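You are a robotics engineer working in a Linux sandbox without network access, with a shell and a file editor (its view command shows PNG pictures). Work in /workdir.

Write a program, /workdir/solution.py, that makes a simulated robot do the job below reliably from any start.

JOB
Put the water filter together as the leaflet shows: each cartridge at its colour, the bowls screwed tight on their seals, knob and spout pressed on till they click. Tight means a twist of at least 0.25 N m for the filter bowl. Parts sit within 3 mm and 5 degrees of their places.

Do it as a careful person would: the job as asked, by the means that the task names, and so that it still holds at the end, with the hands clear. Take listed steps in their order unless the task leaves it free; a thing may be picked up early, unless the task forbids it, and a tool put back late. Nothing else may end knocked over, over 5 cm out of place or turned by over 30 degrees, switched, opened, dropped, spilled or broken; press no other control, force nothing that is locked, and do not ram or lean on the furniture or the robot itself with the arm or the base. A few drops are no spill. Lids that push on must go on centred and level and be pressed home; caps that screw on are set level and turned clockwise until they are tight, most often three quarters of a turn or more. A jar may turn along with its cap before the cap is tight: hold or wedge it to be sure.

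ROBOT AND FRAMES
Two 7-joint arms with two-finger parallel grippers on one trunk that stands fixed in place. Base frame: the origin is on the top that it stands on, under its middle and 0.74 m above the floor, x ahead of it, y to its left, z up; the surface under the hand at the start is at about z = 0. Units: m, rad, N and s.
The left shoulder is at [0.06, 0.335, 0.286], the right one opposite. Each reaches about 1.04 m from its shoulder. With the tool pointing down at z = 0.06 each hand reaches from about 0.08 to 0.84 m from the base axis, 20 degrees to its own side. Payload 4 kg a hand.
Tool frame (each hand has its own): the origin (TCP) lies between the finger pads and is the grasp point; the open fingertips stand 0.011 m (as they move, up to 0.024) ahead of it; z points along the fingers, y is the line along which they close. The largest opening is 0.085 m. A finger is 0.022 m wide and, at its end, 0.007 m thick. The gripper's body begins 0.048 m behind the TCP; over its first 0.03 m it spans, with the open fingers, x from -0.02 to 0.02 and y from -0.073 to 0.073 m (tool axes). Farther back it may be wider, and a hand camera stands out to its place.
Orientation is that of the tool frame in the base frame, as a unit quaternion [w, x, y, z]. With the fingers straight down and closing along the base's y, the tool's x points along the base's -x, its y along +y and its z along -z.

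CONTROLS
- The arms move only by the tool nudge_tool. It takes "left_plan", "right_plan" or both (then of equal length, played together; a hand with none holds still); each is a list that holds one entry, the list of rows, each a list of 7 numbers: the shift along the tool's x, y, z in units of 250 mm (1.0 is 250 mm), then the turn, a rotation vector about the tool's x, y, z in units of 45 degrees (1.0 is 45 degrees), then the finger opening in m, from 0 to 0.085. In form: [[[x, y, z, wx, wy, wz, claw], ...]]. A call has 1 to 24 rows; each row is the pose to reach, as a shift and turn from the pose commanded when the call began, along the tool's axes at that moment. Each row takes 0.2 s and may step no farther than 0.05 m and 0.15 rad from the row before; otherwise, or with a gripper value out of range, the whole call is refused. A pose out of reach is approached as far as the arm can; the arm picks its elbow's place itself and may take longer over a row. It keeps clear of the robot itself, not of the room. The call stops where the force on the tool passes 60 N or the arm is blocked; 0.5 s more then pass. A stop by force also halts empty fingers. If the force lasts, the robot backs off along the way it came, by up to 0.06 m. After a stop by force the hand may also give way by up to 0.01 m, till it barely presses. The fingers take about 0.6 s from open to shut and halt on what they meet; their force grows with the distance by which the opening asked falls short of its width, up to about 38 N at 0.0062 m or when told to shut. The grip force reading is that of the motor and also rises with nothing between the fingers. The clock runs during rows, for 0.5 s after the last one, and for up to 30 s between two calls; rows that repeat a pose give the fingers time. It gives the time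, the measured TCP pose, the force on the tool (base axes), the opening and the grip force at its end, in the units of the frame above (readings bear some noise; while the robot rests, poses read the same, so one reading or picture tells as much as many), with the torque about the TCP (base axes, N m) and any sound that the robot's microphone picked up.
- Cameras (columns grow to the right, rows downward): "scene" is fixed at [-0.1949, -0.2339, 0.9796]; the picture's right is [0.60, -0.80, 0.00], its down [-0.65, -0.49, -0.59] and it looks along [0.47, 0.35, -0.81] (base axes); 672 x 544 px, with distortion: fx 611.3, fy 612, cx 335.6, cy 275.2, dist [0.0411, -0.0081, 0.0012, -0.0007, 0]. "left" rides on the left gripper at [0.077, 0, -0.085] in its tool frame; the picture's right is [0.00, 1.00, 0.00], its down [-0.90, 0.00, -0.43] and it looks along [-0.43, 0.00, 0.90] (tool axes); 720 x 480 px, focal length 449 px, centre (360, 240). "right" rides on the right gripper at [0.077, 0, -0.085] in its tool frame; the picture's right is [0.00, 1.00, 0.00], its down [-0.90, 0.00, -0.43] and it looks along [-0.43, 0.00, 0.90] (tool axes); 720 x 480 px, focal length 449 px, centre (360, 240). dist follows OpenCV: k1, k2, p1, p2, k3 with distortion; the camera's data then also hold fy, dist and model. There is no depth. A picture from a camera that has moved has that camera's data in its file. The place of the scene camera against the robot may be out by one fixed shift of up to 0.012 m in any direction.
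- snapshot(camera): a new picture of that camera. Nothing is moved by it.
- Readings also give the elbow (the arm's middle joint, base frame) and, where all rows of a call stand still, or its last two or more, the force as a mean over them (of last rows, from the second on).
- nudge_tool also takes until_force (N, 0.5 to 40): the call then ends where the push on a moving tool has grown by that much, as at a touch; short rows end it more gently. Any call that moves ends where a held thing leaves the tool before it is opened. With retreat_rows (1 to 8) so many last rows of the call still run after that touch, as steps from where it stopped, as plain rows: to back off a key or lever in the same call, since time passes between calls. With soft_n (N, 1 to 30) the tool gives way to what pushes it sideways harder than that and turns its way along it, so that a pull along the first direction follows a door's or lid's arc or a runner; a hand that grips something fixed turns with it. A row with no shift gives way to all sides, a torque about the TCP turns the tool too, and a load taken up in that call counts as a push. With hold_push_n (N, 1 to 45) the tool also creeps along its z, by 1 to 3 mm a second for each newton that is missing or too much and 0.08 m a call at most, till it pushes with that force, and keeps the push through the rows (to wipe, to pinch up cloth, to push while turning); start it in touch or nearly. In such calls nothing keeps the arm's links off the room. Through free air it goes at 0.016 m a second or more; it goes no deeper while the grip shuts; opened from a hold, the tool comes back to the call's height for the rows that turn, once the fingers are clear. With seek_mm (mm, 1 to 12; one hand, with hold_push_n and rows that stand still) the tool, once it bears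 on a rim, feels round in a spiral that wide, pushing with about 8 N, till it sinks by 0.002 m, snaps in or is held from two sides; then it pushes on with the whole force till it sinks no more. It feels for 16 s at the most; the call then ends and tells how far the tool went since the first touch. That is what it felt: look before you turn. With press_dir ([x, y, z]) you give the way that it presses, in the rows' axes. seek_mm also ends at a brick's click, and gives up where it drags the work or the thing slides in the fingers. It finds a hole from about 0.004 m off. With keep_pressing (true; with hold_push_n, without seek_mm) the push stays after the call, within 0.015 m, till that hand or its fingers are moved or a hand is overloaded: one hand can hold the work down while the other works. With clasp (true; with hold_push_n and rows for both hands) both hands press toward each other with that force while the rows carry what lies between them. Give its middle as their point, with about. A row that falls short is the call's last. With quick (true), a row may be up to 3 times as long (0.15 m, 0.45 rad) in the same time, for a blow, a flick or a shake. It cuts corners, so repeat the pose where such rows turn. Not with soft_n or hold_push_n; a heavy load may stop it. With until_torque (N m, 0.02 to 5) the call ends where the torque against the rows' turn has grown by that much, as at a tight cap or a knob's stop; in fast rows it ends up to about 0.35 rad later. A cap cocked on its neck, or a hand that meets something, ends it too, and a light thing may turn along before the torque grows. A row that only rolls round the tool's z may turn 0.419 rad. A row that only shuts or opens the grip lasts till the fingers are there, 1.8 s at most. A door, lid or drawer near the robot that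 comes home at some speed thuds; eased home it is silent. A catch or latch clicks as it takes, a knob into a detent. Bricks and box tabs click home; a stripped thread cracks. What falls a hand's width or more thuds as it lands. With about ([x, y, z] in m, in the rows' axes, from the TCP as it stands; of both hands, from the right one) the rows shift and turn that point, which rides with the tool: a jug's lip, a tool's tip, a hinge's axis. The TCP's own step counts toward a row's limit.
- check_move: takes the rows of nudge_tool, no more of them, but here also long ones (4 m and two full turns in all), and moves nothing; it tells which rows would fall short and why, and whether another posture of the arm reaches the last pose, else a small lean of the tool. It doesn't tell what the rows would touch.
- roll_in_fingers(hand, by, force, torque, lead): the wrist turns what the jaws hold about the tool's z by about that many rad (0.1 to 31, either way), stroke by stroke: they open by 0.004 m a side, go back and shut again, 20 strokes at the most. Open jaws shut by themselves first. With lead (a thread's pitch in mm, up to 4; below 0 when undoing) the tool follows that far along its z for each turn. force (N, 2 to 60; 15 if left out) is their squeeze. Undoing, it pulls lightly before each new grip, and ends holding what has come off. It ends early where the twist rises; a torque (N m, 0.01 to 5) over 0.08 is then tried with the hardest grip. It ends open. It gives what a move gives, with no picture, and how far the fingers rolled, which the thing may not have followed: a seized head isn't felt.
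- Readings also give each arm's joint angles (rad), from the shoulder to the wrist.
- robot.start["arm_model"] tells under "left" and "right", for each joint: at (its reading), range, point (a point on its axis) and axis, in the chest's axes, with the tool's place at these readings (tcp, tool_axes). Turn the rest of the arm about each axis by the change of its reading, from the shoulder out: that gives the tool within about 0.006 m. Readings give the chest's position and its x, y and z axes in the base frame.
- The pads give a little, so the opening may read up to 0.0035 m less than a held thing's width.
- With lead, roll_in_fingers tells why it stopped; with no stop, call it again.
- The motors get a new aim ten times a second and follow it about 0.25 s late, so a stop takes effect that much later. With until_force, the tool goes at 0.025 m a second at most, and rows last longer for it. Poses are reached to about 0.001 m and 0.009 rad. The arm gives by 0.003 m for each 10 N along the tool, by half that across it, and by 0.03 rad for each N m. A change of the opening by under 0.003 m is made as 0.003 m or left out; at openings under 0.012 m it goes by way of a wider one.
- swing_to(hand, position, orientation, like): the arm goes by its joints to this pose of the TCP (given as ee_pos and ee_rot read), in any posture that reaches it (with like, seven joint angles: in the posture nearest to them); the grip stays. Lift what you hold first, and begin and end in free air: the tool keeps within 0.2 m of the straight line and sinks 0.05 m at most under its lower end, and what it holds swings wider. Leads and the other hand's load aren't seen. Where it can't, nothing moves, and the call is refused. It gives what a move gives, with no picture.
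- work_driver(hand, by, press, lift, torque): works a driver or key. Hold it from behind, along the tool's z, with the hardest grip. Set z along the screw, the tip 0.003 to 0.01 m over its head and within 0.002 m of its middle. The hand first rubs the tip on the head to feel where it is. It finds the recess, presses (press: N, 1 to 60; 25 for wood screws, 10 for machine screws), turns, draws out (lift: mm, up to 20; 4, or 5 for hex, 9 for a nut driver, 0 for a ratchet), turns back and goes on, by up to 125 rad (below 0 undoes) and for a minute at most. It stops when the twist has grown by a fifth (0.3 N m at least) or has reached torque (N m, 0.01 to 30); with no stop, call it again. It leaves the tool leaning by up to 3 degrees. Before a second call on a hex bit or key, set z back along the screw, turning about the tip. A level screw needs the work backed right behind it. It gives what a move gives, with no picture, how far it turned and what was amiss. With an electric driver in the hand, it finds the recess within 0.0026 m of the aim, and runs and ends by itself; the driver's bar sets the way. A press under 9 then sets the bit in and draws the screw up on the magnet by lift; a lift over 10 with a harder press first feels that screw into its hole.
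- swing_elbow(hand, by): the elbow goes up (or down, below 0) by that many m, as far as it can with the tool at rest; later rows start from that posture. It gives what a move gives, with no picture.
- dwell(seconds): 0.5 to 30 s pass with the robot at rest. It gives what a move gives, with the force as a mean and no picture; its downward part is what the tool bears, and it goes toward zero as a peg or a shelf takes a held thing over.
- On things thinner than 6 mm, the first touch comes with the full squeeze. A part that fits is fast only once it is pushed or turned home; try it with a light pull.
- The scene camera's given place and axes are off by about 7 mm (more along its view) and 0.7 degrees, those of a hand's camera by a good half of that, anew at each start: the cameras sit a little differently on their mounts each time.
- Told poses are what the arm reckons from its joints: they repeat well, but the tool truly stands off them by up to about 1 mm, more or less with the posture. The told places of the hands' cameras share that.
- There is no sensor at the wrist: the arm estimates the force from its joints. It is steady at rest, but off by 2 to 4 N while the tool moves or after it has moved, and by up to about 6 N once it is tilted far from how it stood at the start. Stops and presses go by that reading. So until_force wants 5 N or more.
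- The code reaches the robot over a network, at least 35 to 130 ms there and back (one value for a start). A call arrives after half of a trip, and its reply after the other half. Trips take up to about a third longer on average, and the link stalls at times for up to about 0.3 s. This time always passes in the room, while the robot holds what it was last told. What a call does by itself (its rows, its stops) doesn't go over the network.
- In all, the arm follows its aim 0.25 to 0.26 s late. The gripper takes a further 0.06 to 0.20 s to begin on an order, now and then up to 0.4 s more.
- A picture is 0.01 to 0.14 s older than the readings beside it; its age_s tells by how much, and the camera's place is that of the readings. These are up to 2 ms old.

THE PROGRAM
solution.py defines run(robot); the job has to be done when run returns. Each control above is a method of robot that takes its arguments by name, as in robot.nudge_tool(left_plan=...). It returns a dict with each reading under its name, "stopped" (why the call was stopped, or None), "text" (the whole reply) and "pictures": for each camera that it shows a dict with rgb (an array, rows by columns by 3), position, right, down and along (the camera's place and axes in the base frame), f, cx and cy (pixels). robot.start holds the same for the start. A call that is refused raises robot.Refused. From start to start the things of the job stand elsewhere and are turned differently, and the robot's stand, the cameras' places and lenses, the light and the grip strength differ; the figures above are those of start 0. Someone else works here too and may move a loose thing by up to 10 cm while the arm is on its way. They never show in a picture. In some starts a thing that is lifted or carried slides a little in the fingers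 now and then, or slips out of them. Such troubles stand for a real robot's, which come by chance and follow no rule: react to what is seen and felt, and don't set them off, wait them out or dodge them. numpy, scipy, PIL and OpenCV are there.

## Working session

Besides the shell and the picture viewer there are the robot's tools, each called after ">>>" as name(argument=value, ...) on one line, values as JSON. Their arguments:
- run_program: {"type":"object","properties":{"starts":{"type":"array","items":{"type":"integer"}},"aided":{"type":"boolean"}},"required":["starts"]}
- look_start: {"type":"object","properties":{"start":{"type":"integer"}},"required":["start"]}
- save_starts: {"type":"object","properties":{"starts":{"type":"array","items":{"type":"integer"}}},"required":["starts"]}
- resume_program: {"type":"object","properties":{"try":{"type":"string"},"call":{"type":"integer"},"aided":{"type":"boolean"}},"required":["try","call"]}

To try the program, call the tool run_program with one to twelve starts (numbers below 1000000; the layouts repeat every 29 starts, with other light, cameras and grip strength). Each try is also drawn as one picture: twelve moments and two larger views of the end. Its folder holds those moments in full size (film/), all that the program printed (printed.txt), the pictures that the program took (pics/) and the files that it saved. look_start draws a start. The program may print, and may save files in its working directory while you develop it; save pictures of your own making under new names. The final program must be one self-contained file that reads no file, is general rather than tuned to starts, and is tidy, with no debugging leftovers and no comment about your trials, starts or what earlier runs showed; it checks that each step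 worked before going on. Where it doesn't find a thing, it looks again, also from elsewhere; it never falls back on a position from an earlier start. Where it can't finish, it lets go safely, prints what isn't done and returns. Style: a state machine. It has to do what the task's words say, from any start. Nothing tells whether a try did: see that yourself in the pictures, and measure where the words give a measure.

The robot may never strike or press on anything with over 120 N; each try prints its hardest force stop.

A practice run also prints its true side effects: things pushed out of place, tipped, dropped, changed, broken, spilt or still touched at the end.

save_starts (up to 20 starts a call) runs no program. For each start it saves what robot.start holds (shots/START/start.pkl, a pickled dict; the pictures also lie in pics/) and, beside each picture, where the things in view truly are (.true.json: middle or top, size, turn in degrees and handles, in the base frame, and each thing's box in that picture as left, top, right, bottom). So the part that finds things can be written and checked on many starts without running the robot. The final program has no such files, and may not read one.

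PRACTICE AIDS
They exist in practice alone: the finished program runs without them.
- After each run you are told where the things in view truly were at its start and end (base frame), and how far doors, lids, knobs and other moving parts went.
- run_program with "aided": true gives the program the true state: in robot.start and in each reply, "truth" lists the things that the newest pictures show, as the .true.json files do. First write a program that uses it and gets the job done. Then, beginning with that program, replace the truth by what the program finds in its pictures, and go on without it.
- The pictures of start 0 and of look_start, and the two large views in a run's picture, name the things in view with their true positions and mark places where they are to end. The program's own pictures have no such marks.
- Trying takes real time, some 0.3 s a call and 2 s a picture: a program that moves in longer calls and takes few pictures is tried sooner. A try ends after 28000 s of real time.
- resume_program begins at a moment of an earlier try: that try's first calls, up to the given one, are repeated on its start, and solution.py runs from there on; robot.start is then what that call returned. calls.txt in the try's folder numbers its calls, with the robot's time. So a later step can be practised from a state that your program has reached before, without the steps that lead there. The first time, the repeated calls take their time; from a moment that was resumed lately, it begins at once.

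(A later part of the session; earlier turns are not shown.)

```bash
cd /workdir && cat src/40_things* src/45_finding*
```

```text
# ---------------------------------------------------------------- the things
# The head's frame stands under its middle neck, x toward the tap end, y toward its back. The board's stands under
# its middle boss, x toward the spout's holder. A part's stands at the end that goes onto the head, z upward.

NECKS = [np.array([x, 0.0, 0.0]) for x in (-0.088, 0.0, 0.088)]
STEM, SOCKET = np.array([0.175, -0.027, 0.0]), np.array([0.1751, 0.018, 0.0])
BOSSES, HOLDER = [np.array([x, 0.0, 0.0]) for x in (-0.08, 0.0, 0.08)], np.array([0.154, 0.0, 0.0])
DECK, BOARD_TOP, SHOULDER = 0.034, 0.008, 0.02
BOARD_END = np.array([-0.118, 0.0, 0.0])
IN_HOLDER = pose(HOLDER + 0.0215 * UP, lean(0.033)) @ pose(-0.01 * UP)
TABLE = Block(pose(), [-2.0, -2.0, -0.5], [2.0, 2.0, 0.0])


def disc(place, radius, height, count=32):
    return Turned([(radius, 0.0), (radius, height), (0.0, height)], count, creases=(1,), only=(1,), place=place)


def neck_rims(creases):
    return [Turned([(0.0222, 0.05), (0.0203, 0.05), (0.0203, DECK)], 48, creases, (1,), neck) for neck in NECKS]


HEAD_BODY = [rectangle((-0.134, -0.0475), (0.214, 0.0475), 0.025, spacing=0.025)]
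HEAD_CIRCLES = neck_rims((1,)) + [disc(STEM, 0.012, 0.042), disc(SOCKET, 0.0106, 0.056)]
HEAD_STAGES = [(neck_rims(()), "bright", 0.012), (neck_rims(()), "bright", 0.006), (neck_rims((1,)), "bright", 0.003),
               (HEAD_CIRCLES, None, 0.0012), (HEAD_CIRCLES, None, 0.001)]
BOARD_EDGES = [rectangle((-0.118, -0.036), (0.182, 0.036), BOARD_TOP)]
LEAFLET_EDGES = [Border([(-0.21, 0, 0.265), (-0.21, -0.0965, 0), (0.21, -0.0965, 0), (0.21, 0, 0.265)], 0.03, (0, 1, 2))]


def post(frame, place, radius, height, foot=0.0):
    return Rod(carry(frame, place + foot * UP), carry(frame, place + height * UP), radius)


def head_solids(head):
    return [Block(head, [-0.134, -0.0475, 0.0], [0.214, 0.0475, DECK]),
            Block(head, [-0.156, -0.012, 0.0], [0.236, 0.012, 0.007]),
            Rod(carry(head, [-0.104, 0.04, 0.017]), carry(head, [-0.104, 0.066, 0.017]), 0.007),
            post(head, STEM, 0.012, 0.042), post(head, STEM, 0.0035, 0.053), post(head, SOCKET, 0.0106, 0.056)
            ] + [post(head, neck, radius, height) for neck in NECKS for radius, height in ((0.0225, 0.05), (0.005, 0.06))]


def board_solids(board):
    return [Block(board, [-0.118, -0.036, 0.0], [0.182, 0.036, BOARD_TOP]), post(board, HOLDER, 0.01, 0.032)
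            ] + [post(board, boss, *size) for boss in BOSSES for size in ((0.0256, SHOULDER), (0.0212, 0.025))]


def leaflet_solids(leaflet):
    """The two leaves of the folded card."""
    return [Block(leaflet @ pose([0.0, side * 0.0965, 0.0], turn([side * 0.349, 0.0, 0.0])),
                  [-0.215, -0.008, 0.0], [0.215, 0.008, 0.287]) for side in (-1, 1)]


class Kind:
    """A kind of part: its size, its looks and the ways it can rest on a flat top."""

    def __init__(self, name, layer, radius, length, outline, details=()):
        self.name, self.layer, self.radius, self.length = name, layer, radius, length
        self.outline, self.details = list(outline), list(details) or list(outline)
        self.rough = [cylinder(radius, length, 12)]
        self.middle, self.gap = length / 2 * UP, 0.004
        self.core = np.outer(np.linspace(0.15, 0.85, 5), length * UP)
        self.rods = [(np.zeros(3), length * UP, radius)]
        self.rests = np.concatenate([pose(self.middle)[None], self.lying(12, np.pi)]) @ pose(-self.middle)
        self.stagings = np.concatenate([self.rests[:1], self.lying(6) @ pose(-self.middle)])

    def lying(self, count, sweep=2 * np.pi):
        """Poses of the part's middle as it lies on its side, x upward."""
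        return pose(self.radius * UP, spin(np.arange(count) * sweep / count) @ lean(-np.pi / 2))

    def stages(self, reach):
        """How to fit the part from that far off: by its colour where it has only one, else by all its edges at once."""
        coarse = (self.outline, self.layer) if self.layer in ("red", "blue") else (self.details, None)
        return [(*coarse, reach), (*coarse, max(reach / 2.5, 0.002)), (self.details, None, 0.0015), (self.details, None, 0.001)]

    def solids(self, frame):
        return [Rod(carry(frame, a), carry(frame, b), radius) for a, b, radius in self.rods]

    def balls(self):
        """Balls that fill the part."""
        return np.array([[*point, radius] for a, b, radius in self.rods for point in
                         np.linspace(a + 0.7 * radius * unit(b - a), b - 0.7 * radius * unit(b - a), 4)])

    def lowest(self, frame):
        balls = self.balls()
        return np.min(carry(frame, balls[:, :3])[:, 2] - balls[:, 3])


class SealKind(Kind):
    WALL = 0.0268

    def __init__(self):
        section = [(0.0244, 0.005), (0.0244, 0.0), (0.0293, 0.0), (0.0293, 0.005), (0.0244, 0.005), (0.0244, 0.0)]
        super().__init__("seal", "red", 0.0293, 0.005, [Turned(section, 48, only=(1, 2, 3, 4))])
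        self.rough, self.gap = [Turned(section, 12, only=(1, 2, 3, 4))], 0.002
        corners = self.WALL * axis(spin(np.arange(13) * np.pi / 6), 0) + self.middle
        self.core, self.rods = corners[1:], [(a, b, 0.0026) for a, b in zip(corners, corners[1:])]
        tilts = np.concatenate([np.eye(3)[None], spin(np.arange(8) * np.pi / 4) @ lean(0.35)])
        self.rests = pose(self.middle, tilts) @ pose(-self.middle)
        self.stagings = self.rests[:1]

    def balls(self):
        return np.column_stack([self.core, np.full(len(self.core), 0.003)])


class SpoutKind(Kind):
    """The spout; its gooseneck reaches out along x. The tube mirrors the table but for a bright streak."""

    def __init__(self):
        bend = np.array([(0, 52), (0, 67), (0, 82), (0, 97), (0, 112), (0.4, 121), (4, 132), (11.2, 140), (20.6, 145),
                         (31, 146.6), (42, 146.3), (52.9, 142), (59.6, 132), (60.5, 121), (60.5, 105)]) / 1000
        line = np.insert(CubicSpline(np.arange(len(bend)), bend)(np.linspace(0, len(bend) - 1, 43)), 1, 0.0, axis=1)
        boss = Turned([(0.0, 0.0205), (0.0087, 0.0205), (0.0087, 0.045), (0.0037, 0.0505)], 24)
        streak = Tube(np.vstack([0.003 * UP, 0.027 * UP, line[::3]]), 0.002)
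        super().__init__("spout", "grey", 0.0085, 0.151, [streak], [Tube(line, 0.0037), boss])
        self.rough, self.core, self.middle, self.gap = [streak], line[::6], line[8], 0.002
        self.rods = [(np.zeros(3), 0.0205 * UP, 0.004), (0.0205 * UP, 0.05 * UP, 0.0085)]
        self.rods += [(line[a], line[b], 0.0045) for a, b in itertools.pairwise((0, 15, 21, 27, 33, 37, 42))]
        self.rests = np.concatenate([self.lying(48) @ pose([-0.0025, 0, 0], lean(-0.05) @ spin(side * np.pi / 2))
                                     for side in (-1, 1)]) @ pose(-self.middle)
        self.stagings = self.rests[::8]


def cartridge_kind(colour):
    """A cartridge is the same at both ends: a bore with a bevel, and a white collar."""
    end = np.array([(0.0, 3.0), (5.5, 3.0), (8.4, 0.0), (17.0, 0.0), (18.0, 1.6), (18.0, 8.6), (17.7, 20.0)]) / 1000
    creases = (1, 2, 3, 10, 11, 12) + (() if colour == "white" else (4, 5, 8, 9))
    body = Turned(np.vstack([end, end[::-1] * [1, -1] + [0.0, 0.104]]), 32, creases)
    return Kind(f"{colour} cartridge", "green" if colour == "green" else "grey", 0.018, 0.104, [cylinder(0.0177, 0.104)], [body])


SEAL, SPOUT = SealKind(), SpoutKind()
CARTRIDGES = {colour: cartridge_kind(colour) for colour in ("white", "green", "black")}
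KNOB_PROFILE = [(0.0, 0.0), (0.0135, 0.0), (0.0135, 0.023), (0.012, 0.025), (0.0, 0.025)]
KNOB = Kind("knob", "blue", 0.0137, 0.025, [Turned(KNOB_PROFILE)], [Turned(KNOB_PROFILE, creases=(1, 3))])
BOWL_OUTSIDE = Turned([(0.0, 0.0), (0.029, 0.0), (0.029, 0.012), (0.0275, 0.015), (0.0275, 0.072), (0.0281, 0.074),
                       (0.0281, 0.1025), (0.0225, 0.107), (0.0, 0.107)])
BOWL_INSIDE = Turned([(0.0, 0.0), (0.0244, 0.0), (0.0244, 0.099), (0.019, 0.104), (0.0, 0.104)], creases=(1,), clear=True)
BOWL = Kind("bowl", "grey", 0.0285, 0.107, [cylinder(0.026, 0.107)], [BOWL_OUTSIDE, BOWL_INSIDE])

# ---------------------------------------------------------------- finding things

FLAT_PLAY = [0.01, 0.01, 0.0005, 0.0, 0.0, 0.05]


def pooled(views, layer, outlines, frames, gap, solids=()):
    """The contrast of outlines over all views, and how many whole outlines' worth of them is in sight."""
    match, shown = np.sum([contrast(view, view.clear(solids), layer, outlines, frames, gap) for view in views], axis=0)
    return match / np.maximum(shown, 1e-6), shown


def find_head(views):
    """The head is a white body with a green neck; its other circles tell which way round it lies."""
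    found = []
    for view in views:
        green = (view.layers["green"] * view.clear() > 0.5).astype(np.uint8)
        _, _, stats, centres = cv2.connectedComponentsWithStats(green)
        spots = view.at_height(centres[1:][stats[1:, cv2.CC_STAT_AREA] > 100], 0.042) * [1, 1, 0]
        if not len(spots):
            continue
        frames = (pose(spots[:, None, None], spin(np.arange(90)[:, None] * np.pi / 45)) @ pose(-np.array(NECKS))).reshape(-1, 4, 4)
        match, shown = contrast(view, view.clear(), "grey", HEAD_BODY, frames, 0.014)
        for frame in frames[np.argsort(-match)[:8]][np.sort(-match)[:8] < -0.5]:
            frame, share = fit([view], HEAD_STAGES, frame, FLAT_PLAY)
            found.append((share * contrast(view, view.clear(), "grey", HEAD_BODY, frame[None], 0.014)[0][0], frame))
    merit, head = max(found, key=lambda item: item[0], default=(0.0, None))
    return head if merit > 0.5 else None


def neck_colours(views, head):
    """The neck that shows each cartridge's colour, or None where the pictures don't tell."""
    green, light = np.zeros((2, len(NECKS)))
    ring = 0.009 * axis(spin(np.arange(8) * np.pi / 4), 0) + 0.042 * UP
    for view in views:
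        pixels = view.project(carry(head, np.array(NECKS)[:, None] + ring))
        if sample(view.clear(), pixels).min() > 0.99:
            green += sample(view.layers["green"], pixels).mean(axis=1)
            light += sample(view.light, pixels).mean(axis=1)
    if green.max() < 0.3:
        return None
    black, white = sorted(set(range(len(NECKS))) - {green.argmax()}, key=lambda i: light[i])
    return {"white": NECKS[white], "green": NECKS[green.argmax()], "black": NECKS[black]}


def find_leaflet(views, head):
    """The leaflet stands behind the head and faces it."""
    x, y, yaw = np.meshgrid(np.arange(-0.16, 0.25, 0.015), np.arange(0.14, 0.36, 0.012), np.arange(-0.5, 0.51, 0.06))
    frames = head @ pose(np.column_stack([x.ravel(), y.ravel(), 0 * x.ravel()]), spin(yaw.ravel()))
    match, shown = pooled(views, "grey", LEAFLET_EDGES, frames, 0.012, head_solids(head)[:1])
    best = np.argmax(match * shown / (shown + 0.3))
    stages = [(LEAFLET_EDGES, "grey", reach) for reach in (0.02, 0.01)]
    return fit(views, stages, frames[best], FLAT_PLAY)[0] if match[best] > 0.5 and shown[best] > 0.3 else None


def fit_board(views, board, solids=(), reach=0.004):
    stages = [(BOARD_EDGES, "bright", wide) for wide in (reach, reach / 2) if wide > 0.004]
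    stages += [(BOARD_EDGES, None, close) for close in (0.004, 0.002, 0.0015)]
    return fit(views, stages, board, [reach, reach / 2, 0.0, 0.0, 0.0, 5 * reach], solids)


def hangs(view, board, height):
    """Whether a view shows the board lifted by that much at its holder, and not flat."""
    lifted = board @ pose(BOARD_END, lean(-height / norm(HOLDER - BOARD_END))) @ pose(-BOARD_END)
    return fit_board([view], lifted)[1] > max(fit_board([view], board)[1] + 0.15, 0.55)


def find_board(views, seals):
    """The board lies under the row of seals, and its edges tell at which end the holder is."""
    found = []
    for first, second in itertools.permutations([origin(seal) * [1, 1, 0] for seal in seals], 2):
        for a, b in itertools.combinations(BOSSES, 2):
            if abs(norm(second - first) - norm(b - a)) < 0.006:
                board = pose(first, spin(heading(second - first))) @ pose(-a)
                held = sum(min(norm(origin(inverse(board) @ seal)[:2] - boss[:2]) for boss in BOSSES) < 0.006 for seal in seals)
                found.append((held + fit_board(views, board)[1], board))
    return max(found, key=lambda item: item[0], default=(0.0, None))[1]


def guesses(view, kind, floors, solids):
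    """Rough poses in which a part would explain what the view shows, the likeliest first."""
    clear = view.clear(solids)
    scale = view.focal / view.camera[2, 3]
    mask = (view.layers[kind.layer] > 0.5).astype(np.uint8)
    wide = cv2.distanceTransform(mask, cv2.DIST_L2, 3) > 0.05 * scale
    mask[(cv2.distanceTransform(1 - wide.astype(np.uint8), cv2.DIST_L2, 3) < 0.055 * scale) | (clear == 0)] = 0
    nearness = cv2.distanceTransform(1 - mask, cv2.DIST_L2, 3) / scale
    step = max(round(kind.gap * scale), 2)
    seeds = step * np.argwhere(nearness[::step, ::step] < (kind.radius if kind is SEAL else 0.002))[:, ::-1]
    covered = np.where(clear > 0, ramp(nearness, 0.004, 0.0), 0.6).astype(np.float32)
    frames = []
    for rest in (raised(rest, floor) for floor in floors for rest in kind.rests):
        shifts = view.at_height(seeds, carry(rest, kind.middle)[2]) * [1, 1, 0]
        cover = sample(covered, view.project(carry(rest, kind.core) + shifts[:, None])).mean(axis=1)
        frames.append(shifted(rest, shifts[cover > 0.55]))
    frames = np.concatenate(frames)
    frames = frames[::len(frames) // 12000 + 1]
    if len(frames):
        match, shown = contrast(view, clear, kind.layer, kind.rough, frames, 1.25 * kind.gap)
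        merit = match / np.maximum(shown, 0.7)
        while merit.max() > 0.3:
            best = frames[merit.argmax()]
            near = norm(carry(frames, kind.middle) - carry(best, kind.middle)) < max(kind.radius, 0.025)
            merit[near & (np.abs(slant(frames) - slant(best)) < 1.0)] = 0.0
            yield best


def fit_about(views, stages, frame, pivot, play, solids=()):
    """Fits a part whose play is given along and about the axes of another frame, the pivot."""
    to_part = inverse(pivot) @ frame

    def placed(outline):
        def seen(eyes):
            points, outward, stretch = outline(carry(inverse(to_part), eyes))
            return carry(to_part, points), outward @ to_part[:3, :3].T, stretch @ to_part[:3, :3].T
        return seen

    stages = [([placed(outline) for outline in outlines], layer, reach) for outlines, layer, reach in stages]
    pivot, share = fit(views, stages, pivot, play, solids)
    return pivot @ to_part, share


def refit(views, kind, frame, reach, solids=(), resting=False):
    """Fits a part near a pose. One that is resting can only shift and turn on what bears it."""
    play = [reach, reach, 0.0, 0.0, 0.0, 0.2] if resting else [reach] * 3 + [20 * reach] * 3
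    return fit_about(views, kind.stages(reach), frame, pose(carry(frame, kind.middle)), play, solids)


def offset_from(view, kind, frame, solids):
    """How far sideways of a frame a close view shows the resting part; None if it isn't thereabouts."""
    middle = carry(frame, kind.middle)
    seen, share = fit_about([view], kind.stages(0.004), frame, pose(middle), [0.004, 0.004, 0.001, 0.0, 0.0, 0.2], solids)
    near = share > 0.3 and norm((origin(seen) - origin(frame))[:2]) < 0.005
    return (carry(seen, kind.middle) - middle) * [1, 1, 0] if near else None


def sits(view, kind, home, solids):
    """Whether a view shows the part at its place on the head."""
    if kind is SEAL:
        frame, share = refit([view], kind, home, 0.003, solids)
    else:
        stages = [(kind.details, None, reach) for reach in (0.003, 0.002, 0.001)]
        frame, share = fit([view], stages, home, [0.002, 0.002, 0.0003, 0.02, 0.02, 0.1 * (kind is SPOUT)], solids)
    distance, angle = apart(frame, home)
    return share > 0.5 and distance < 0.0045 and (angle if kind is SPOUT else slant(frame)) < 0.1


def fit_in_hand(views, tool, kind, frame):
    """Where a held part truly is; it may have slid along the pads or turned between them."""
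    play = [0.003, 0.002, 0.003, 0.2, 0.15, 0.1] if kind is SEAL else [0.003, 0.0004, 0.003, 0.008, 0.06, 0.008]
    best, merit = frame, 0.35
    for slide, reach, doubt in [(0.0, 0.0015, 0.0), (0.0, 0.007, 0.05)] + [(0.008 * n, 0.007, 0.1) for n in (1, 2, 3)]:
        held, share = fit_about(views, kind.stages(reach), raised(frame, -slide), raised(tool, -slide), play)
        if share - doubt > merit:
            best, merit = held, share - doubt
    return best


def in_sight(view, kind, frame, solids):
    return contrast(view, view.clear(solids), kind.layer, kind.outline, frame[None], kind.gap)[1][0]


def likeness(views, kind, frame, solids):
    """How much of a part's outline at that pose has its colour inside and not outside, from 0 to 1."""
    match, shown = np.hstack([contrast(view, view.clear(solids), kind.layer, kind.outline, frame[None], kind.gap)
                              for view in views])
    return float(match.sum() / max(shown.sum(), 1e-6) * min(shown.max() / 0.75, 1.0))


def right_shade(views, kind, frame, solids):
    """One if a white or black cartridge's side looks as it should, nil if not, and between if no view shows it."""
    if kind not in (CARTRIDGES["white"], CARTRIDGES["black"]):
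        return 1.0
    around = axis(spin(np.arange(16) * np.pi / 8), 0)
    points, values = carry(frame, kind.core[1:4, None] + kind.radius * around), []
    for view in views:
        pixels = view.project(points)
        facing = np.sum(around @ frame[:3, :3].T * unit(origin(view.camera) - points), axis=-1) > 0.15
        values += list(sample(view.light, pixels)[facing & (sample(view.clear(solids), pixels) > 0.99)])
    return float((np.median(values) > -0.45) == (kind is CARTRIDGES["white"])) if values else 0.65


def turned_over(kind, frame):
    return frame @ pose(kind.length * UP, np.diag([1.0, -1.0, -1.0]))


def hollowness(views, frame):
    """Above nil if the end of a knob at that frame shows a dark hole, below if it is plain, nil if it is hidden."""
    around, votes = KNOB.radius * axis(spin(np.arange(16) * np.pi / 8), 0), []
    for view in views:
        inner, outer = (view.project(carry(frame, share * around)) for share in (0.12, 0.75))
        if sample(view.clear(), outer).min() > 0.99 and axis(frame) @ unit(origin(frame) - origin(view.camera)) > 0.25:
            votes.append(np.median(sample(view.light, outer)) - np.median(sample(view.light, inner)) - 0.2)
    return float(np.clip(np.mean(votes), -0.2, 0.2)) if votes else 0.0


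def appraise(views, kind, frame, solids, resting=True):
    """Fits a part near a pose; returns how well edges and colour bear it out, from 0 to 1, and its frame.

    A grey part stands out by its colour only against the table.
    """
    views = [view for view in views if in_sight(view, kind, frame, solids) > 0.3]
    if not views:
        return 0.0, frame
    frame, merit = refit(views, kind, frame, 0.007, solids, resting and kind is not SEAL)
    if kind.layer != "grey" or kind.lowest(frame) < BOARD_TOP:
        merit += (likeness(views, kind, frame, solids) - merit) * (0.45 if kind in (BOWL, SPOUT) else 0.6)
    if kind is KNOB:
        merit += 0.25 * (hollowness(views, frame) - hollowness(views, turned_over(kind, frame)))
    return merit * right_shade(views, kind, frame, solids), frame


def candidates(views, kind, starts, solids):
    """The appraisals of a part at rough poses, either way round where its ends differ, the best first."""
    found, tried = [], []
    for start in starts:
        middle = carry(start, kind.middle)
        if all(norm(middle - carry(other, kind.middle)) > 0.004 or abs(axis(start) @ axis(other)) < 0.98 for other in tried):
            ends = [start, turned_over(kind, start)] if kind in (BOWL, KNOB) else [start]
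            found += [appraise(views, kind, end, solids) for end in ends]
            tried += [start, found[-1][1]]
    return sorted(found, key=lambda item: -item[0])


def rough_poses(views, kind, solids, floor=0.0):
    floors = (floor, SHOULDER, DECK) if kind is SEAL else (floor,)
    return [guess for view in views for guess in itertools.islice(guesses(view, kind, floors, solids), 8)]


def measure(views, kind, frame, solids):
    """The merit and the pose of a part near a frame, and whether the views leave no doubt which way round it is."""
    near = [guess for guess in rough_poses(views, kind, solids)
            if norm(carry(guess, kind.middle) - carry(frame, kind.middle)) < 0.02 + kind.length / 4]
    found = candidates(views, kind, [frame] + near, solids)
    merit, frame = found[0]
    sure = kind not in (BOWL, KNOB) or all(rival < merit - 0.04 for rival, other in found if axis(other) @ axis(frame) < 0.8)
    leaning = appraise(views, kind, frame, solids, resting=False)
    return (*(leaning if leaning[0] > merit + 0.12 else found[0]), sure)
```

```bash
cd /workdir && cat src/50_scene*
```

```text
# ---------------------------------------------------------------- what is known of the table

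SURE, LIKELY = 0.6, 0.43
ELBOW_ROOM = 0.1


class Part:
    """One part: where it is (None while it is lost), whether it sits on the head, and how often it has given trouble."""

    def __init__(self, kind):
        self.kind, self.frame, self.seated, self.troubles = kind, None, False, 0

    @property
    def middle(self):
        return carry(self.frame, self.kind.middle)


class Scene:
    """The things on the table. Hints are places at which a lost part may be, with their merit and its kind."""

    def __init__(self, rig):
        self.rig, self.hints = rig, []
        self.head = self.leaflet = self.board = None
        self.parts = [Part(kind) for kind in [SEAL] * 3 + list(CARTRIDGES.values()) + [BOWL] * 3 + [KNOB, SPOUT]]
        self.spout = self.parts[-1]

    def lose(self, part, place=None):
        self.hints.append((1.0, part.kind, part.middle if place is None else place))
        part.frame, part.seated = None, False

    def lost(self):
        return [part for part in self.parts if part.frame is None]

    def wall(self):
        """Whatever may stand behind the leaflet."""
        shoulders = carry(inverse(self.head), [arm.chain.shoulder for arm in self.rig.arms.values()])
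        back = max(carry(inverse(self.head), origin(self.leaflet))[1] + 0.12, shoulders[:, 1].max() + ELBOW_ROOM)
        return Block(self.head, [-1.0, back, 0.0], [1.0, back + 0.5, 1.2])

    def unknown_room(self):
        """Before the table is seen: the space above it, and a wall on every side at which no arm shows that there is none."""
        arms = self.rig.arms.values()
        beside = max(arm.chain.shoulder[1] for arm in arms) + ELBOW_ROOM
        walls = [Block(pose(axes=spin(bearing)), [distance, -1.0, 0.0], [distance + 0.5, 1.0, 1.2])
                 for bearing, distance in ((0.0, 0.68), (np.pi / 2, beside), (-np.pi / 2, beside))]
        return [Block(pose(), [0.1, -1.0, 0.0], [1.2, 1.0, 0.28])] + [
            wall for wall in walls if all(min(arm.hand_gap(arm.tool, [wall]), arm.link_gap(arm.joints, [wall])) > -0.015
                                          for arm in arms)]

    def solids(self, without=None):
        """All that the arms have to keep clear of."""
        if self.leaflet is None:
            return self.unknown_room()
        solids = [TABLE, self.wall()] + head_solids(self.head) + leaflet_solids(self.leaflet)
        solids += [] if self.board is None else board_solids(self.board)
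        for part in self.parts:
            if part is not without and part.frame is not None:
                solids += part.kind.solids(part.frame)
            elif part is not without:
                solids.append(Block(pose(), [-0.1, -1.0, 0.0], [1.2, 1.0, 0.06 + part.kind.length]))
        return solids

    def clutter(self, part, on_head=False):
        """What could hide a part in a picture, or pass for it."""
        on_head = on_head or part.kind is SEAL or part.frame is not None and self.over_head(part.middle)
        others = [other for other in self.parts if other is not part and other.frame is not None and other.kind is not SEAL]
        return (leaflet_solids(self.leaflet) + ([] if on_head else head_solids(self.head))
                + [solid for other in others for solid in other.kind.solids(other.frame)])

    def over_head(self, point):
        return head_solids(self.head)[0].distance(point * [1, 1, 0]) < 0.005

    def on_boss(self, seal):
        """Whether a seal lies flat round one of the board's bosses."""
        return slant(seal) < 0.14 and min(norm(carry(inverse(self.board), origin(seal)) - boss - SHOULDER * UP)
                                          for boss in BOSSES) < 0.005

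    def in_holder(self, spout):
        return slant(spout) < 0.14 and norm(origin(inverse(self.board @ IN_HOLDER) @ spout)) < 0.01

    def borne(self, seal):
        """A seal's frame, lifted out of whatever it lies on."""
        frames, balls = raised(seal, np.arange(0.0, 0.005, 0.0005)), SEAL.balls()
        gaps = clearance(carry(frames, balls[:, :3]), balls[:, 3], [TABLE] + board_solids(self.board) + head_solids(self.head))
        return frames[np.argmax(gaps > -0.0012)]

    def update(self, views, bar=SURE):
        """Forgets the loose parts that are gone from their places in the views, and takes in those that show."""
        for part in self.parts:
            if part.frame is not None and not part.seated:
                self.follow(part, views)
        kinds = dict.fromkeys(part.kind for part in self.lost() if part.kind is not SPOUT or self.board is not None)
        found = [(merit, kind, frame) for kind in kinds for merit, frame in self.finds(kind, views) if merit > LIKELY]
        for merit, kind, frame in sorted(found, key=lambda item: -item[0]):
            waiting = [part for part in self.lost() if part.kind is kind]
            if waiting and not self.taken(kind, frame):
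                if merit > bar:
                    waiting[0].frame = frame
                else:
                    self.hints.append((merit, kind, carry(frame, kind.middle)))
        if self.board is None:
            self.take_in_board(views)

    def follow(self, part, views):
        kind, clutter = part.kind, self.clutter(part)
        views = [view for view in views if in_sight(view, kind, part.frame, clutter) > 0.8]
        upright_spout = kind is SPOUT and slant(part.frame) < 0.14
        if views and not upright_spout and (before := likeness(views, kind, part.frame, clutter)) < 0.7:
            merit, frame = appraise(views, kind, part.frame, clutter)
            if merit < LIKELY:
                self.lose(part)
            elif likeness(views, kind, frame, clutter) > before + 0.15:
                part.frame = frame

    def finds(self, kind, views):
        """The merits and the frames of all that looks like such a part on the table."""
        clutter, cells = self.clutter(Part(kind), on_head=kind.layer != "grey"), self.cells()
        starts = rough_poses(views, kind, clutter)
        if kind is KNOB and self.board is not None:
            for floor, top in ((DECK, head_solids(self.head)[0]), (BOARD_TOP, board_solids(self.board)[0])):
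                starts += [start for start in rough_poses(views, kind, clutter, floor)
                           if top.distance(carry(start, kind.middle) * [1, 1, 0]) < 0.002]
        if kind is SPOUT:
            starts += [self.board @ IN_HOLDER, *(self.head @ pose(SOCKET + HANDLING[SPOUT].home * UP) @ SPINS[::2])]
        return [(merit, frame) for merit, frame in candidates(views, kind, starts, clutter)
                if norm((cells - carry(frame, kind.middle))[:, :2]).min() < 0.05]

    def taken(self, kind, frame):
        """Whether a known part of the same colour already fills that place."""
        return any(norm(part.middle - carry(frame, kind.middle)) < max(kind.radius, part.kind.radius) + 0.012
                   or clearance(carry(frame, kind.core), 0.0, part.kind.solids(part.frame)) < -0.005
                   for part in self.parts if part.frame is not None and part.kind.layer == kind.layer)

    def doubt(self):
        """A lost part may have been taken for another of its colour, so those count as lost too."""
        layers = {part.kind.layer for part in self.lost()}
        for part in self.parts:
            if part.frame is not None and not part.seated and part.kind.layer in layers and part.kind not in (SEAL, SPOUT):
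                self.lose(part)

    def take_in_board(self, views):
        """The spout first stands in its holder on the board, under the seals."""
        self.board = find_board(views, [part.frame for part in self.parts if part.kind is SEAL and part.frame is not None])
        if self.board is not None:
            self.spout.frame = self.board @ IN_HOLDER

    def follow_board(self, views):
        """The light board is easily shifted, and the spout goes with it."""
        clutter = self.clutter(Part(BOWL))
        board, share = fit_board(views, self.board, clutter)
        if share < 0.6:
            board, share = fit_board(views, self.board, clutter, reach=0.016)
        if share > 0.55:
            if self.in_holder(self.spout.frame):
                self.spout.frame = board @ IN_HOLDER
            self.board = board

    def cells(self):
        """Places all over the table at which a part could be."""
        x, y = np.meshgrid(np.arange(-0.48, 0.67, 0.06), np.arange(-0.48, 0.4, 0.06))
        cells = carry(self.head, np.column_stack([x.ravel(), y.ravel(), np.full(x.size, 0.03)]))
        reach = np.min([norm(cells - arm.chain.shoulder) for arm in self.rig.arms.values()], axis=0)
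        return cells[(reach < 0.98) & (cells[:, 0] > -0.06) & (self.wall().distance(cells) > 0)]

    def free_spots(self, part, near, count):
        """Bare places on the table, round the head and near a point, where a part can be put down."""
        x, y = np.meshgrid(np.arange(-0.3, 0.46, 0.04), np.arange(-0.24, 0.13, 0.04))
        spots = carry(self.head, np.column_stack([x.ravel(), y.ravel(), 0 * x.ravel()]))
        solids = self.solids(part)[1:] + MAST + [arm.chain.pedestal() for arm in self.rig.arms.values()]
        needed = 0.03 + part.kind.length / 2
        gap = clearance(spots[:, None] + 0.02 * UP, 0.0, solids, care=needed + 0.03)
        chosen = []
        for i in np.argsort(0.1 * (norm(spots - origin(self.head)) + norm(spots - near)) - gap):
            if gap[i] > needed and spots[i, 0] > 0.15 and all(norm(spots[i] - spot) > 0.1 for spot in chosen):
                chosen.append(spots[i])
        return chosen[:count]
```

```bash
cd /workdir && cat src/55_plans*
```

```text
# ---------------------------------------------------------------- how the parts are handled

def hold(point, tilt, back=0.0, yaw=0.0, cant=0.0):
    """A tool pose in a part's frame: it points at a point, tilted (degrees) about the line along which it closes."""
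    axes = lean(math.radians(cant)) @ spin(math.radians(yaw)) @ lean(math.radians(tilt)) @ DOWNWARD
    return pose(point, axes) @ pose([0.0, 0.0, -back])


def axial_holds(*rows):
    """Holds on a part's axis, from rows of height, tilt, setback and cost; the camera goes to either side."""
    return [(hold(height * UP, sign * tilt, back), cost + 0.2 * (sign > 0 and tilt > 20))
            for height, tilt, back, cost in rows for sign in ((1, -1) if tilt % 180 else (1,))]


class Handling:
    """How a kind of part is held and set onto the head.

    The fingers come in at opening and read width on the part. The part's end first meets the head at height entry
    and comes to rest in the pose seat, or at most slack higher; once it is fast, it stands at height home.
    """

    def __init__(self, holds, opening, width, entry, seat, home, slack, margin=0.002):
        self.holds, self.costs = np.array([item[0] for item in holds]), np.array([item[1] for item in holds])
        self.opening, self.width, self.entry, self.seat, self.home = opening, width, entry, seat, home
        self.slack, self.margin = slack, margin


CARTRIDGE_HANDLING = Handling(
    axial_holds((0.09, 0, 0, 0), (0.088, 15, 0, 0.2), (0.085, 30, 0, 0.5), (0.082, 45, 0, 0.9), (0.074, 40, 0.009, 1.3),
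                (0.074, 50, 0.009, 1.2), (0.086, 50, 0.009, 1.4), (0.08, 62, 0.009, 1.6), (0.07, 90, 0.008, 2.0)),
    0.05, 0.034, 0.06, pose(DECK * UP), DECK, 0.011)
HANDLING = {
    SEAL: Handling(
        [(hold([SEAL.WALL, 0.0, 0.0025], tilt, 0.022 + 0.0002 * abs(tilt), yaw, cant), abs(tilt) / 8 + abs(cant) / 30)
         for tilt in (0, -12, 12, -24, 24) for yaw in (-90, 90) for cant in (0, -7, 7)],
        0.017, 0.006, 0.06, pose(0.0477 * UP, lean(-0.1)), DECK + 0.0005, 0.005, margin=-0.0005),
    **{kind: CARTRIDGE_HANDLING for kind in CARTRIDGES.values()},
    BOWL: Handling(
        axial_holds((0.089, 0, 0, 0), (0.089, 15, 0, 0.2), (0.087, 30, 0, 0.4), (0.083, 40, 0, 0.7), (0.072, 50, 0, 0.6),
                    (0.085, 50, 0, 0.7), (0.085, 62, 0, 1.1), (0.085, 75, 0, 1.6), (0.06, 90, 0, 2.0),
                    (0.03, 130, 0, 2.0), (0.018, 180, 0, 2.0), (0.092, 22, 0.006, 2.2), (0.09, 35, 0.012, 2.2),
                    (0.085, 60, 0.012, 2.2), (0.07, 85, 0.012, 2.6)),
        0.072, 0.055, DECK + 0.104, pose(0.0485 * UP), 0.0395, 0.012),
    KNOB: Handling(
        axial_holds((0.0125, 0, 0.0145, 0), (0.0145, 15, 0.0145, 0.4), (0.016, 30, 0.016, 0.8), (0.014, 50, 0.018, 1.5),
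                    (0.0125, 90, 0.014, 2.0), (0.011, 130, 0.018, 2.0), (0.0125, 180, 0.0145, 2.0))
        + [(hold([aside, 0.0, 0.0125], 0, 0.0145), 1.5) for aside in (-0.005, 0.005)],
        0.042, 0.027, 0.053, pose(0.043 * UP), 0.042, 0.005, margin=0.0015),
    SPOUT: Handling(
        [(hold([0.008, 0.0, 0.128], tilt, 0.0, yaw), abs(tilt) / 25 + yaw / 120) for tilt in (0, -15, 15, -30, 30)
         for yaw in (0, 180)]
        + [(hold(height * UP, sign * tilt, back, yaw), cost) for sign in (-1, 1) for yaw in (-90, 90)
           for height, tilt, back, cost in ((0.036, 50, 0.0235, 3.0), (0.036, 65, 0.021, 3.3), (0.085, 90, 0.02, 3.5))],
        0.028, 0.008, 0.056, pose(0.0368 * UP), 0.0355, 0.009, margin=0.0005),
}
SPINS = pose(axes=spin(np.arange(24) * np.pi / 12))
APPROACH = np.array([0.0, 0.02, 0.04, 0.06])
HOVER = 0.025
GOOSENECK = pose(axes=spin(-np.pi / 2))


def alike(kind, frame):
    """All the frames that describe a part at this pose equally well."""
    if kind is SPOUT:
        return frame[None]
    if kind is SEAL and slant(frame) > 0.14:
        return frame @ pose(axes=spin(heading(frame[2, :2]) + np.array([-0.2, 0.0, 0.2])))
    frames = [frame, turned_over(kind, frame)] if kind in CARTRIDGES.values() else [frame]
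    return np.concatenate([item @ pose(axes=spin(heading(item[2, :2]))) @ SPINS for item in frames])


def backed(tools, distances):
    """Tool poses drawn back along their own z; a list of distances adds an axis."""
    steps = pose(np.multiply.outer(-np.asarray(distances), UP))
    return (tools[..., None, :, :] if np.ndim(distances) else tools) @ steps


class Move:
    """A way to bring a part from one frame to another: the arm, its hold, and how high the part goes over each."""

    def __init__(self, arm, grasp, source, lift, target, drop):
        self.arm, self.grasp, self.source, self.lift, self.target, self.drop = arm, grasp, source, lift, target, drop


def centred(grasp, planned):
    """A measured hold, less what the closing fingers take out: they bring the part midway and square between them."""
    off = inverse(planned) @ grasp
    return planned @ pose(origin(off) * [1, 0, 1], lean(turn_vector(off[:3, :3])[1]))


def held_balls(kind, grasp):
    balls = kind.balls()
    return np.column_stack([carry(inverse(grasp), balls[:, :3]), balls[:, 3]])


def stations(arm, kind, frames, height, solids, holds=None):
    """The cost and the posture of each hold (rows) on a part at each frame (columns), with room to come and go."""
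    handling = HANDLING[kind]
    tools = frames @ (handling.holds if holds is None else holds)[:, None]
    poses = np.concatenate([backed(tools, APPROACH), raised(tools[:, :, None], np.array([0.5, 1.0]) * height)], axis=2)
    shut = arm.hand_gap(tools, [TABLE], handling.width, NO_LOAD) > handling.margin
    cost, postures = np.full(shut.shape, np.inf), np.zeros(shut.shape + (7,))
    cost[shut], postures[shut] = arm.strain(poses[shut], solids, handling.opening, margin=handling.margin)
    return cost, postures


def moves(arms, kind, frame, targets, drop, solids, dearest=np.inf):
    """Yields the moves that bring a part from its frame to one of the targets, the easiest first."""
    handling, sources, lift, options = HANDLING[kind], alike(kind, frame), 0.05, []
    for arm in arms:
        picks, pick_postures = stations(arm, kind, sources, lift, solids)
        usable = np.flatnonzero(np.isfinite(picks).any(axis=1) & (handling.costs < dearest))
        if not len(usable):
            continue
        sets, set_postures = stations(arm, kind, targets, drop, solids, handling.holds[usable])
        for row, h in enumerate(usable):
            way = np.abs(pick_postures[h][:, None] - set_postures[row]) @ [2, 1, 1, 1, 1, 1, 0.7]
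            cost = handling.costs[h] + picks[h][:, None] + sets[row] + 0.12 * way + 0.4 * arm.parked
            for i, j in zip(*np.unravel_index(np.argsort(cost, axis=None)[:2], cost.shape)):
                if np.isfinite(cost[i, j]):
                    options.append((cost[i, j], Move(arm, handling.holds[h], sources[i], lift, targets[j], drop)))
    for _, move in sorted(options, key=lambda option: option[0]):
        yield move


def prying(seal, board):
    """Tool paths that grip a seal across its boss and rock it up and sideways until one side stands free."""
    stages = [(0.0, 0, 0.0), (0.001, 6, 0.0013), (0.002, 12, 0.0022), (0.005, 15, 0.0022), (0.008, 18, 0.0022),
              (0.011, 20, 0.0015)]
    rocking = np.array([pose([shift, 0.0, rise], lean(math.radians(angle))) for shift, angle, rise in stages])
    choices = list(itertools.product((-1, 1), np.arange(-6, 6) * np.pi / 12, (-90, 90), (0, -12, 12, -24, 24)))
    paths = [pose(carry(seal, SEAL.middle), board[:3, :3] @ spin(side * np.pi / 2 + skew))
             @ rocking @ hold(np.zeros(3), tilt, 0.0155, yaw) for side, skew, yaw, tilt in choices]
    return np.array(paths), np.array([1.5 * abs(skew) + abs(tilt) / 10 for _, skew, _, tilt in choices])


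def drawing(spout, height):
    """Frames through which the spout leaves its holder.

    It is set upright and then leans as the light board would if it came along, so that the stem can't wedge.
    """
    upright = pose(carry(spout, 0.01 * UP) - 0.01 * UP, spin(heading(axis(spout, 0))))
    rises = np.linspace(0.0, height, 7)
    return upright @ pose(np.outer(rises, UP), lean(-rises / norm(HOLDER - BOARD_END)))


def camera_over(eye, target):
    """The tool's pose for a picture from eye toward target, with the robot's forward direction up in it."""
    sight = unit(np.subtract(target, eye))
    right = unit(np.cross(sight, [1.0, 0.0, 0.0]))
    return pose(eye, np.column_stack([right, np.cross(sight, right), sight])) @ inverse(CAMERA_MOUNT)


def viewpoints(target, distance):
    """Camera poses that show a point a little above the picture's middle, with their slants and distances."""
    slants, bearings, rolls, spans = (grid.ravel() for grid in np.meshgrid(
        [0.1, 0.35, 0.6, 0.85], np.arange(10) * np.pi / 5, np.arange(8) * np.pi / 4, [distance, 1.35 * distance]))
    sights = spin(bearings) @ lean(slants) @ DOWNWARD @ spin(rolls)
    return pose(target - spans[:, None] * sights[..., 2], sights @ turn([-0.15, 0.0, 0.0])), slants, spans
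```

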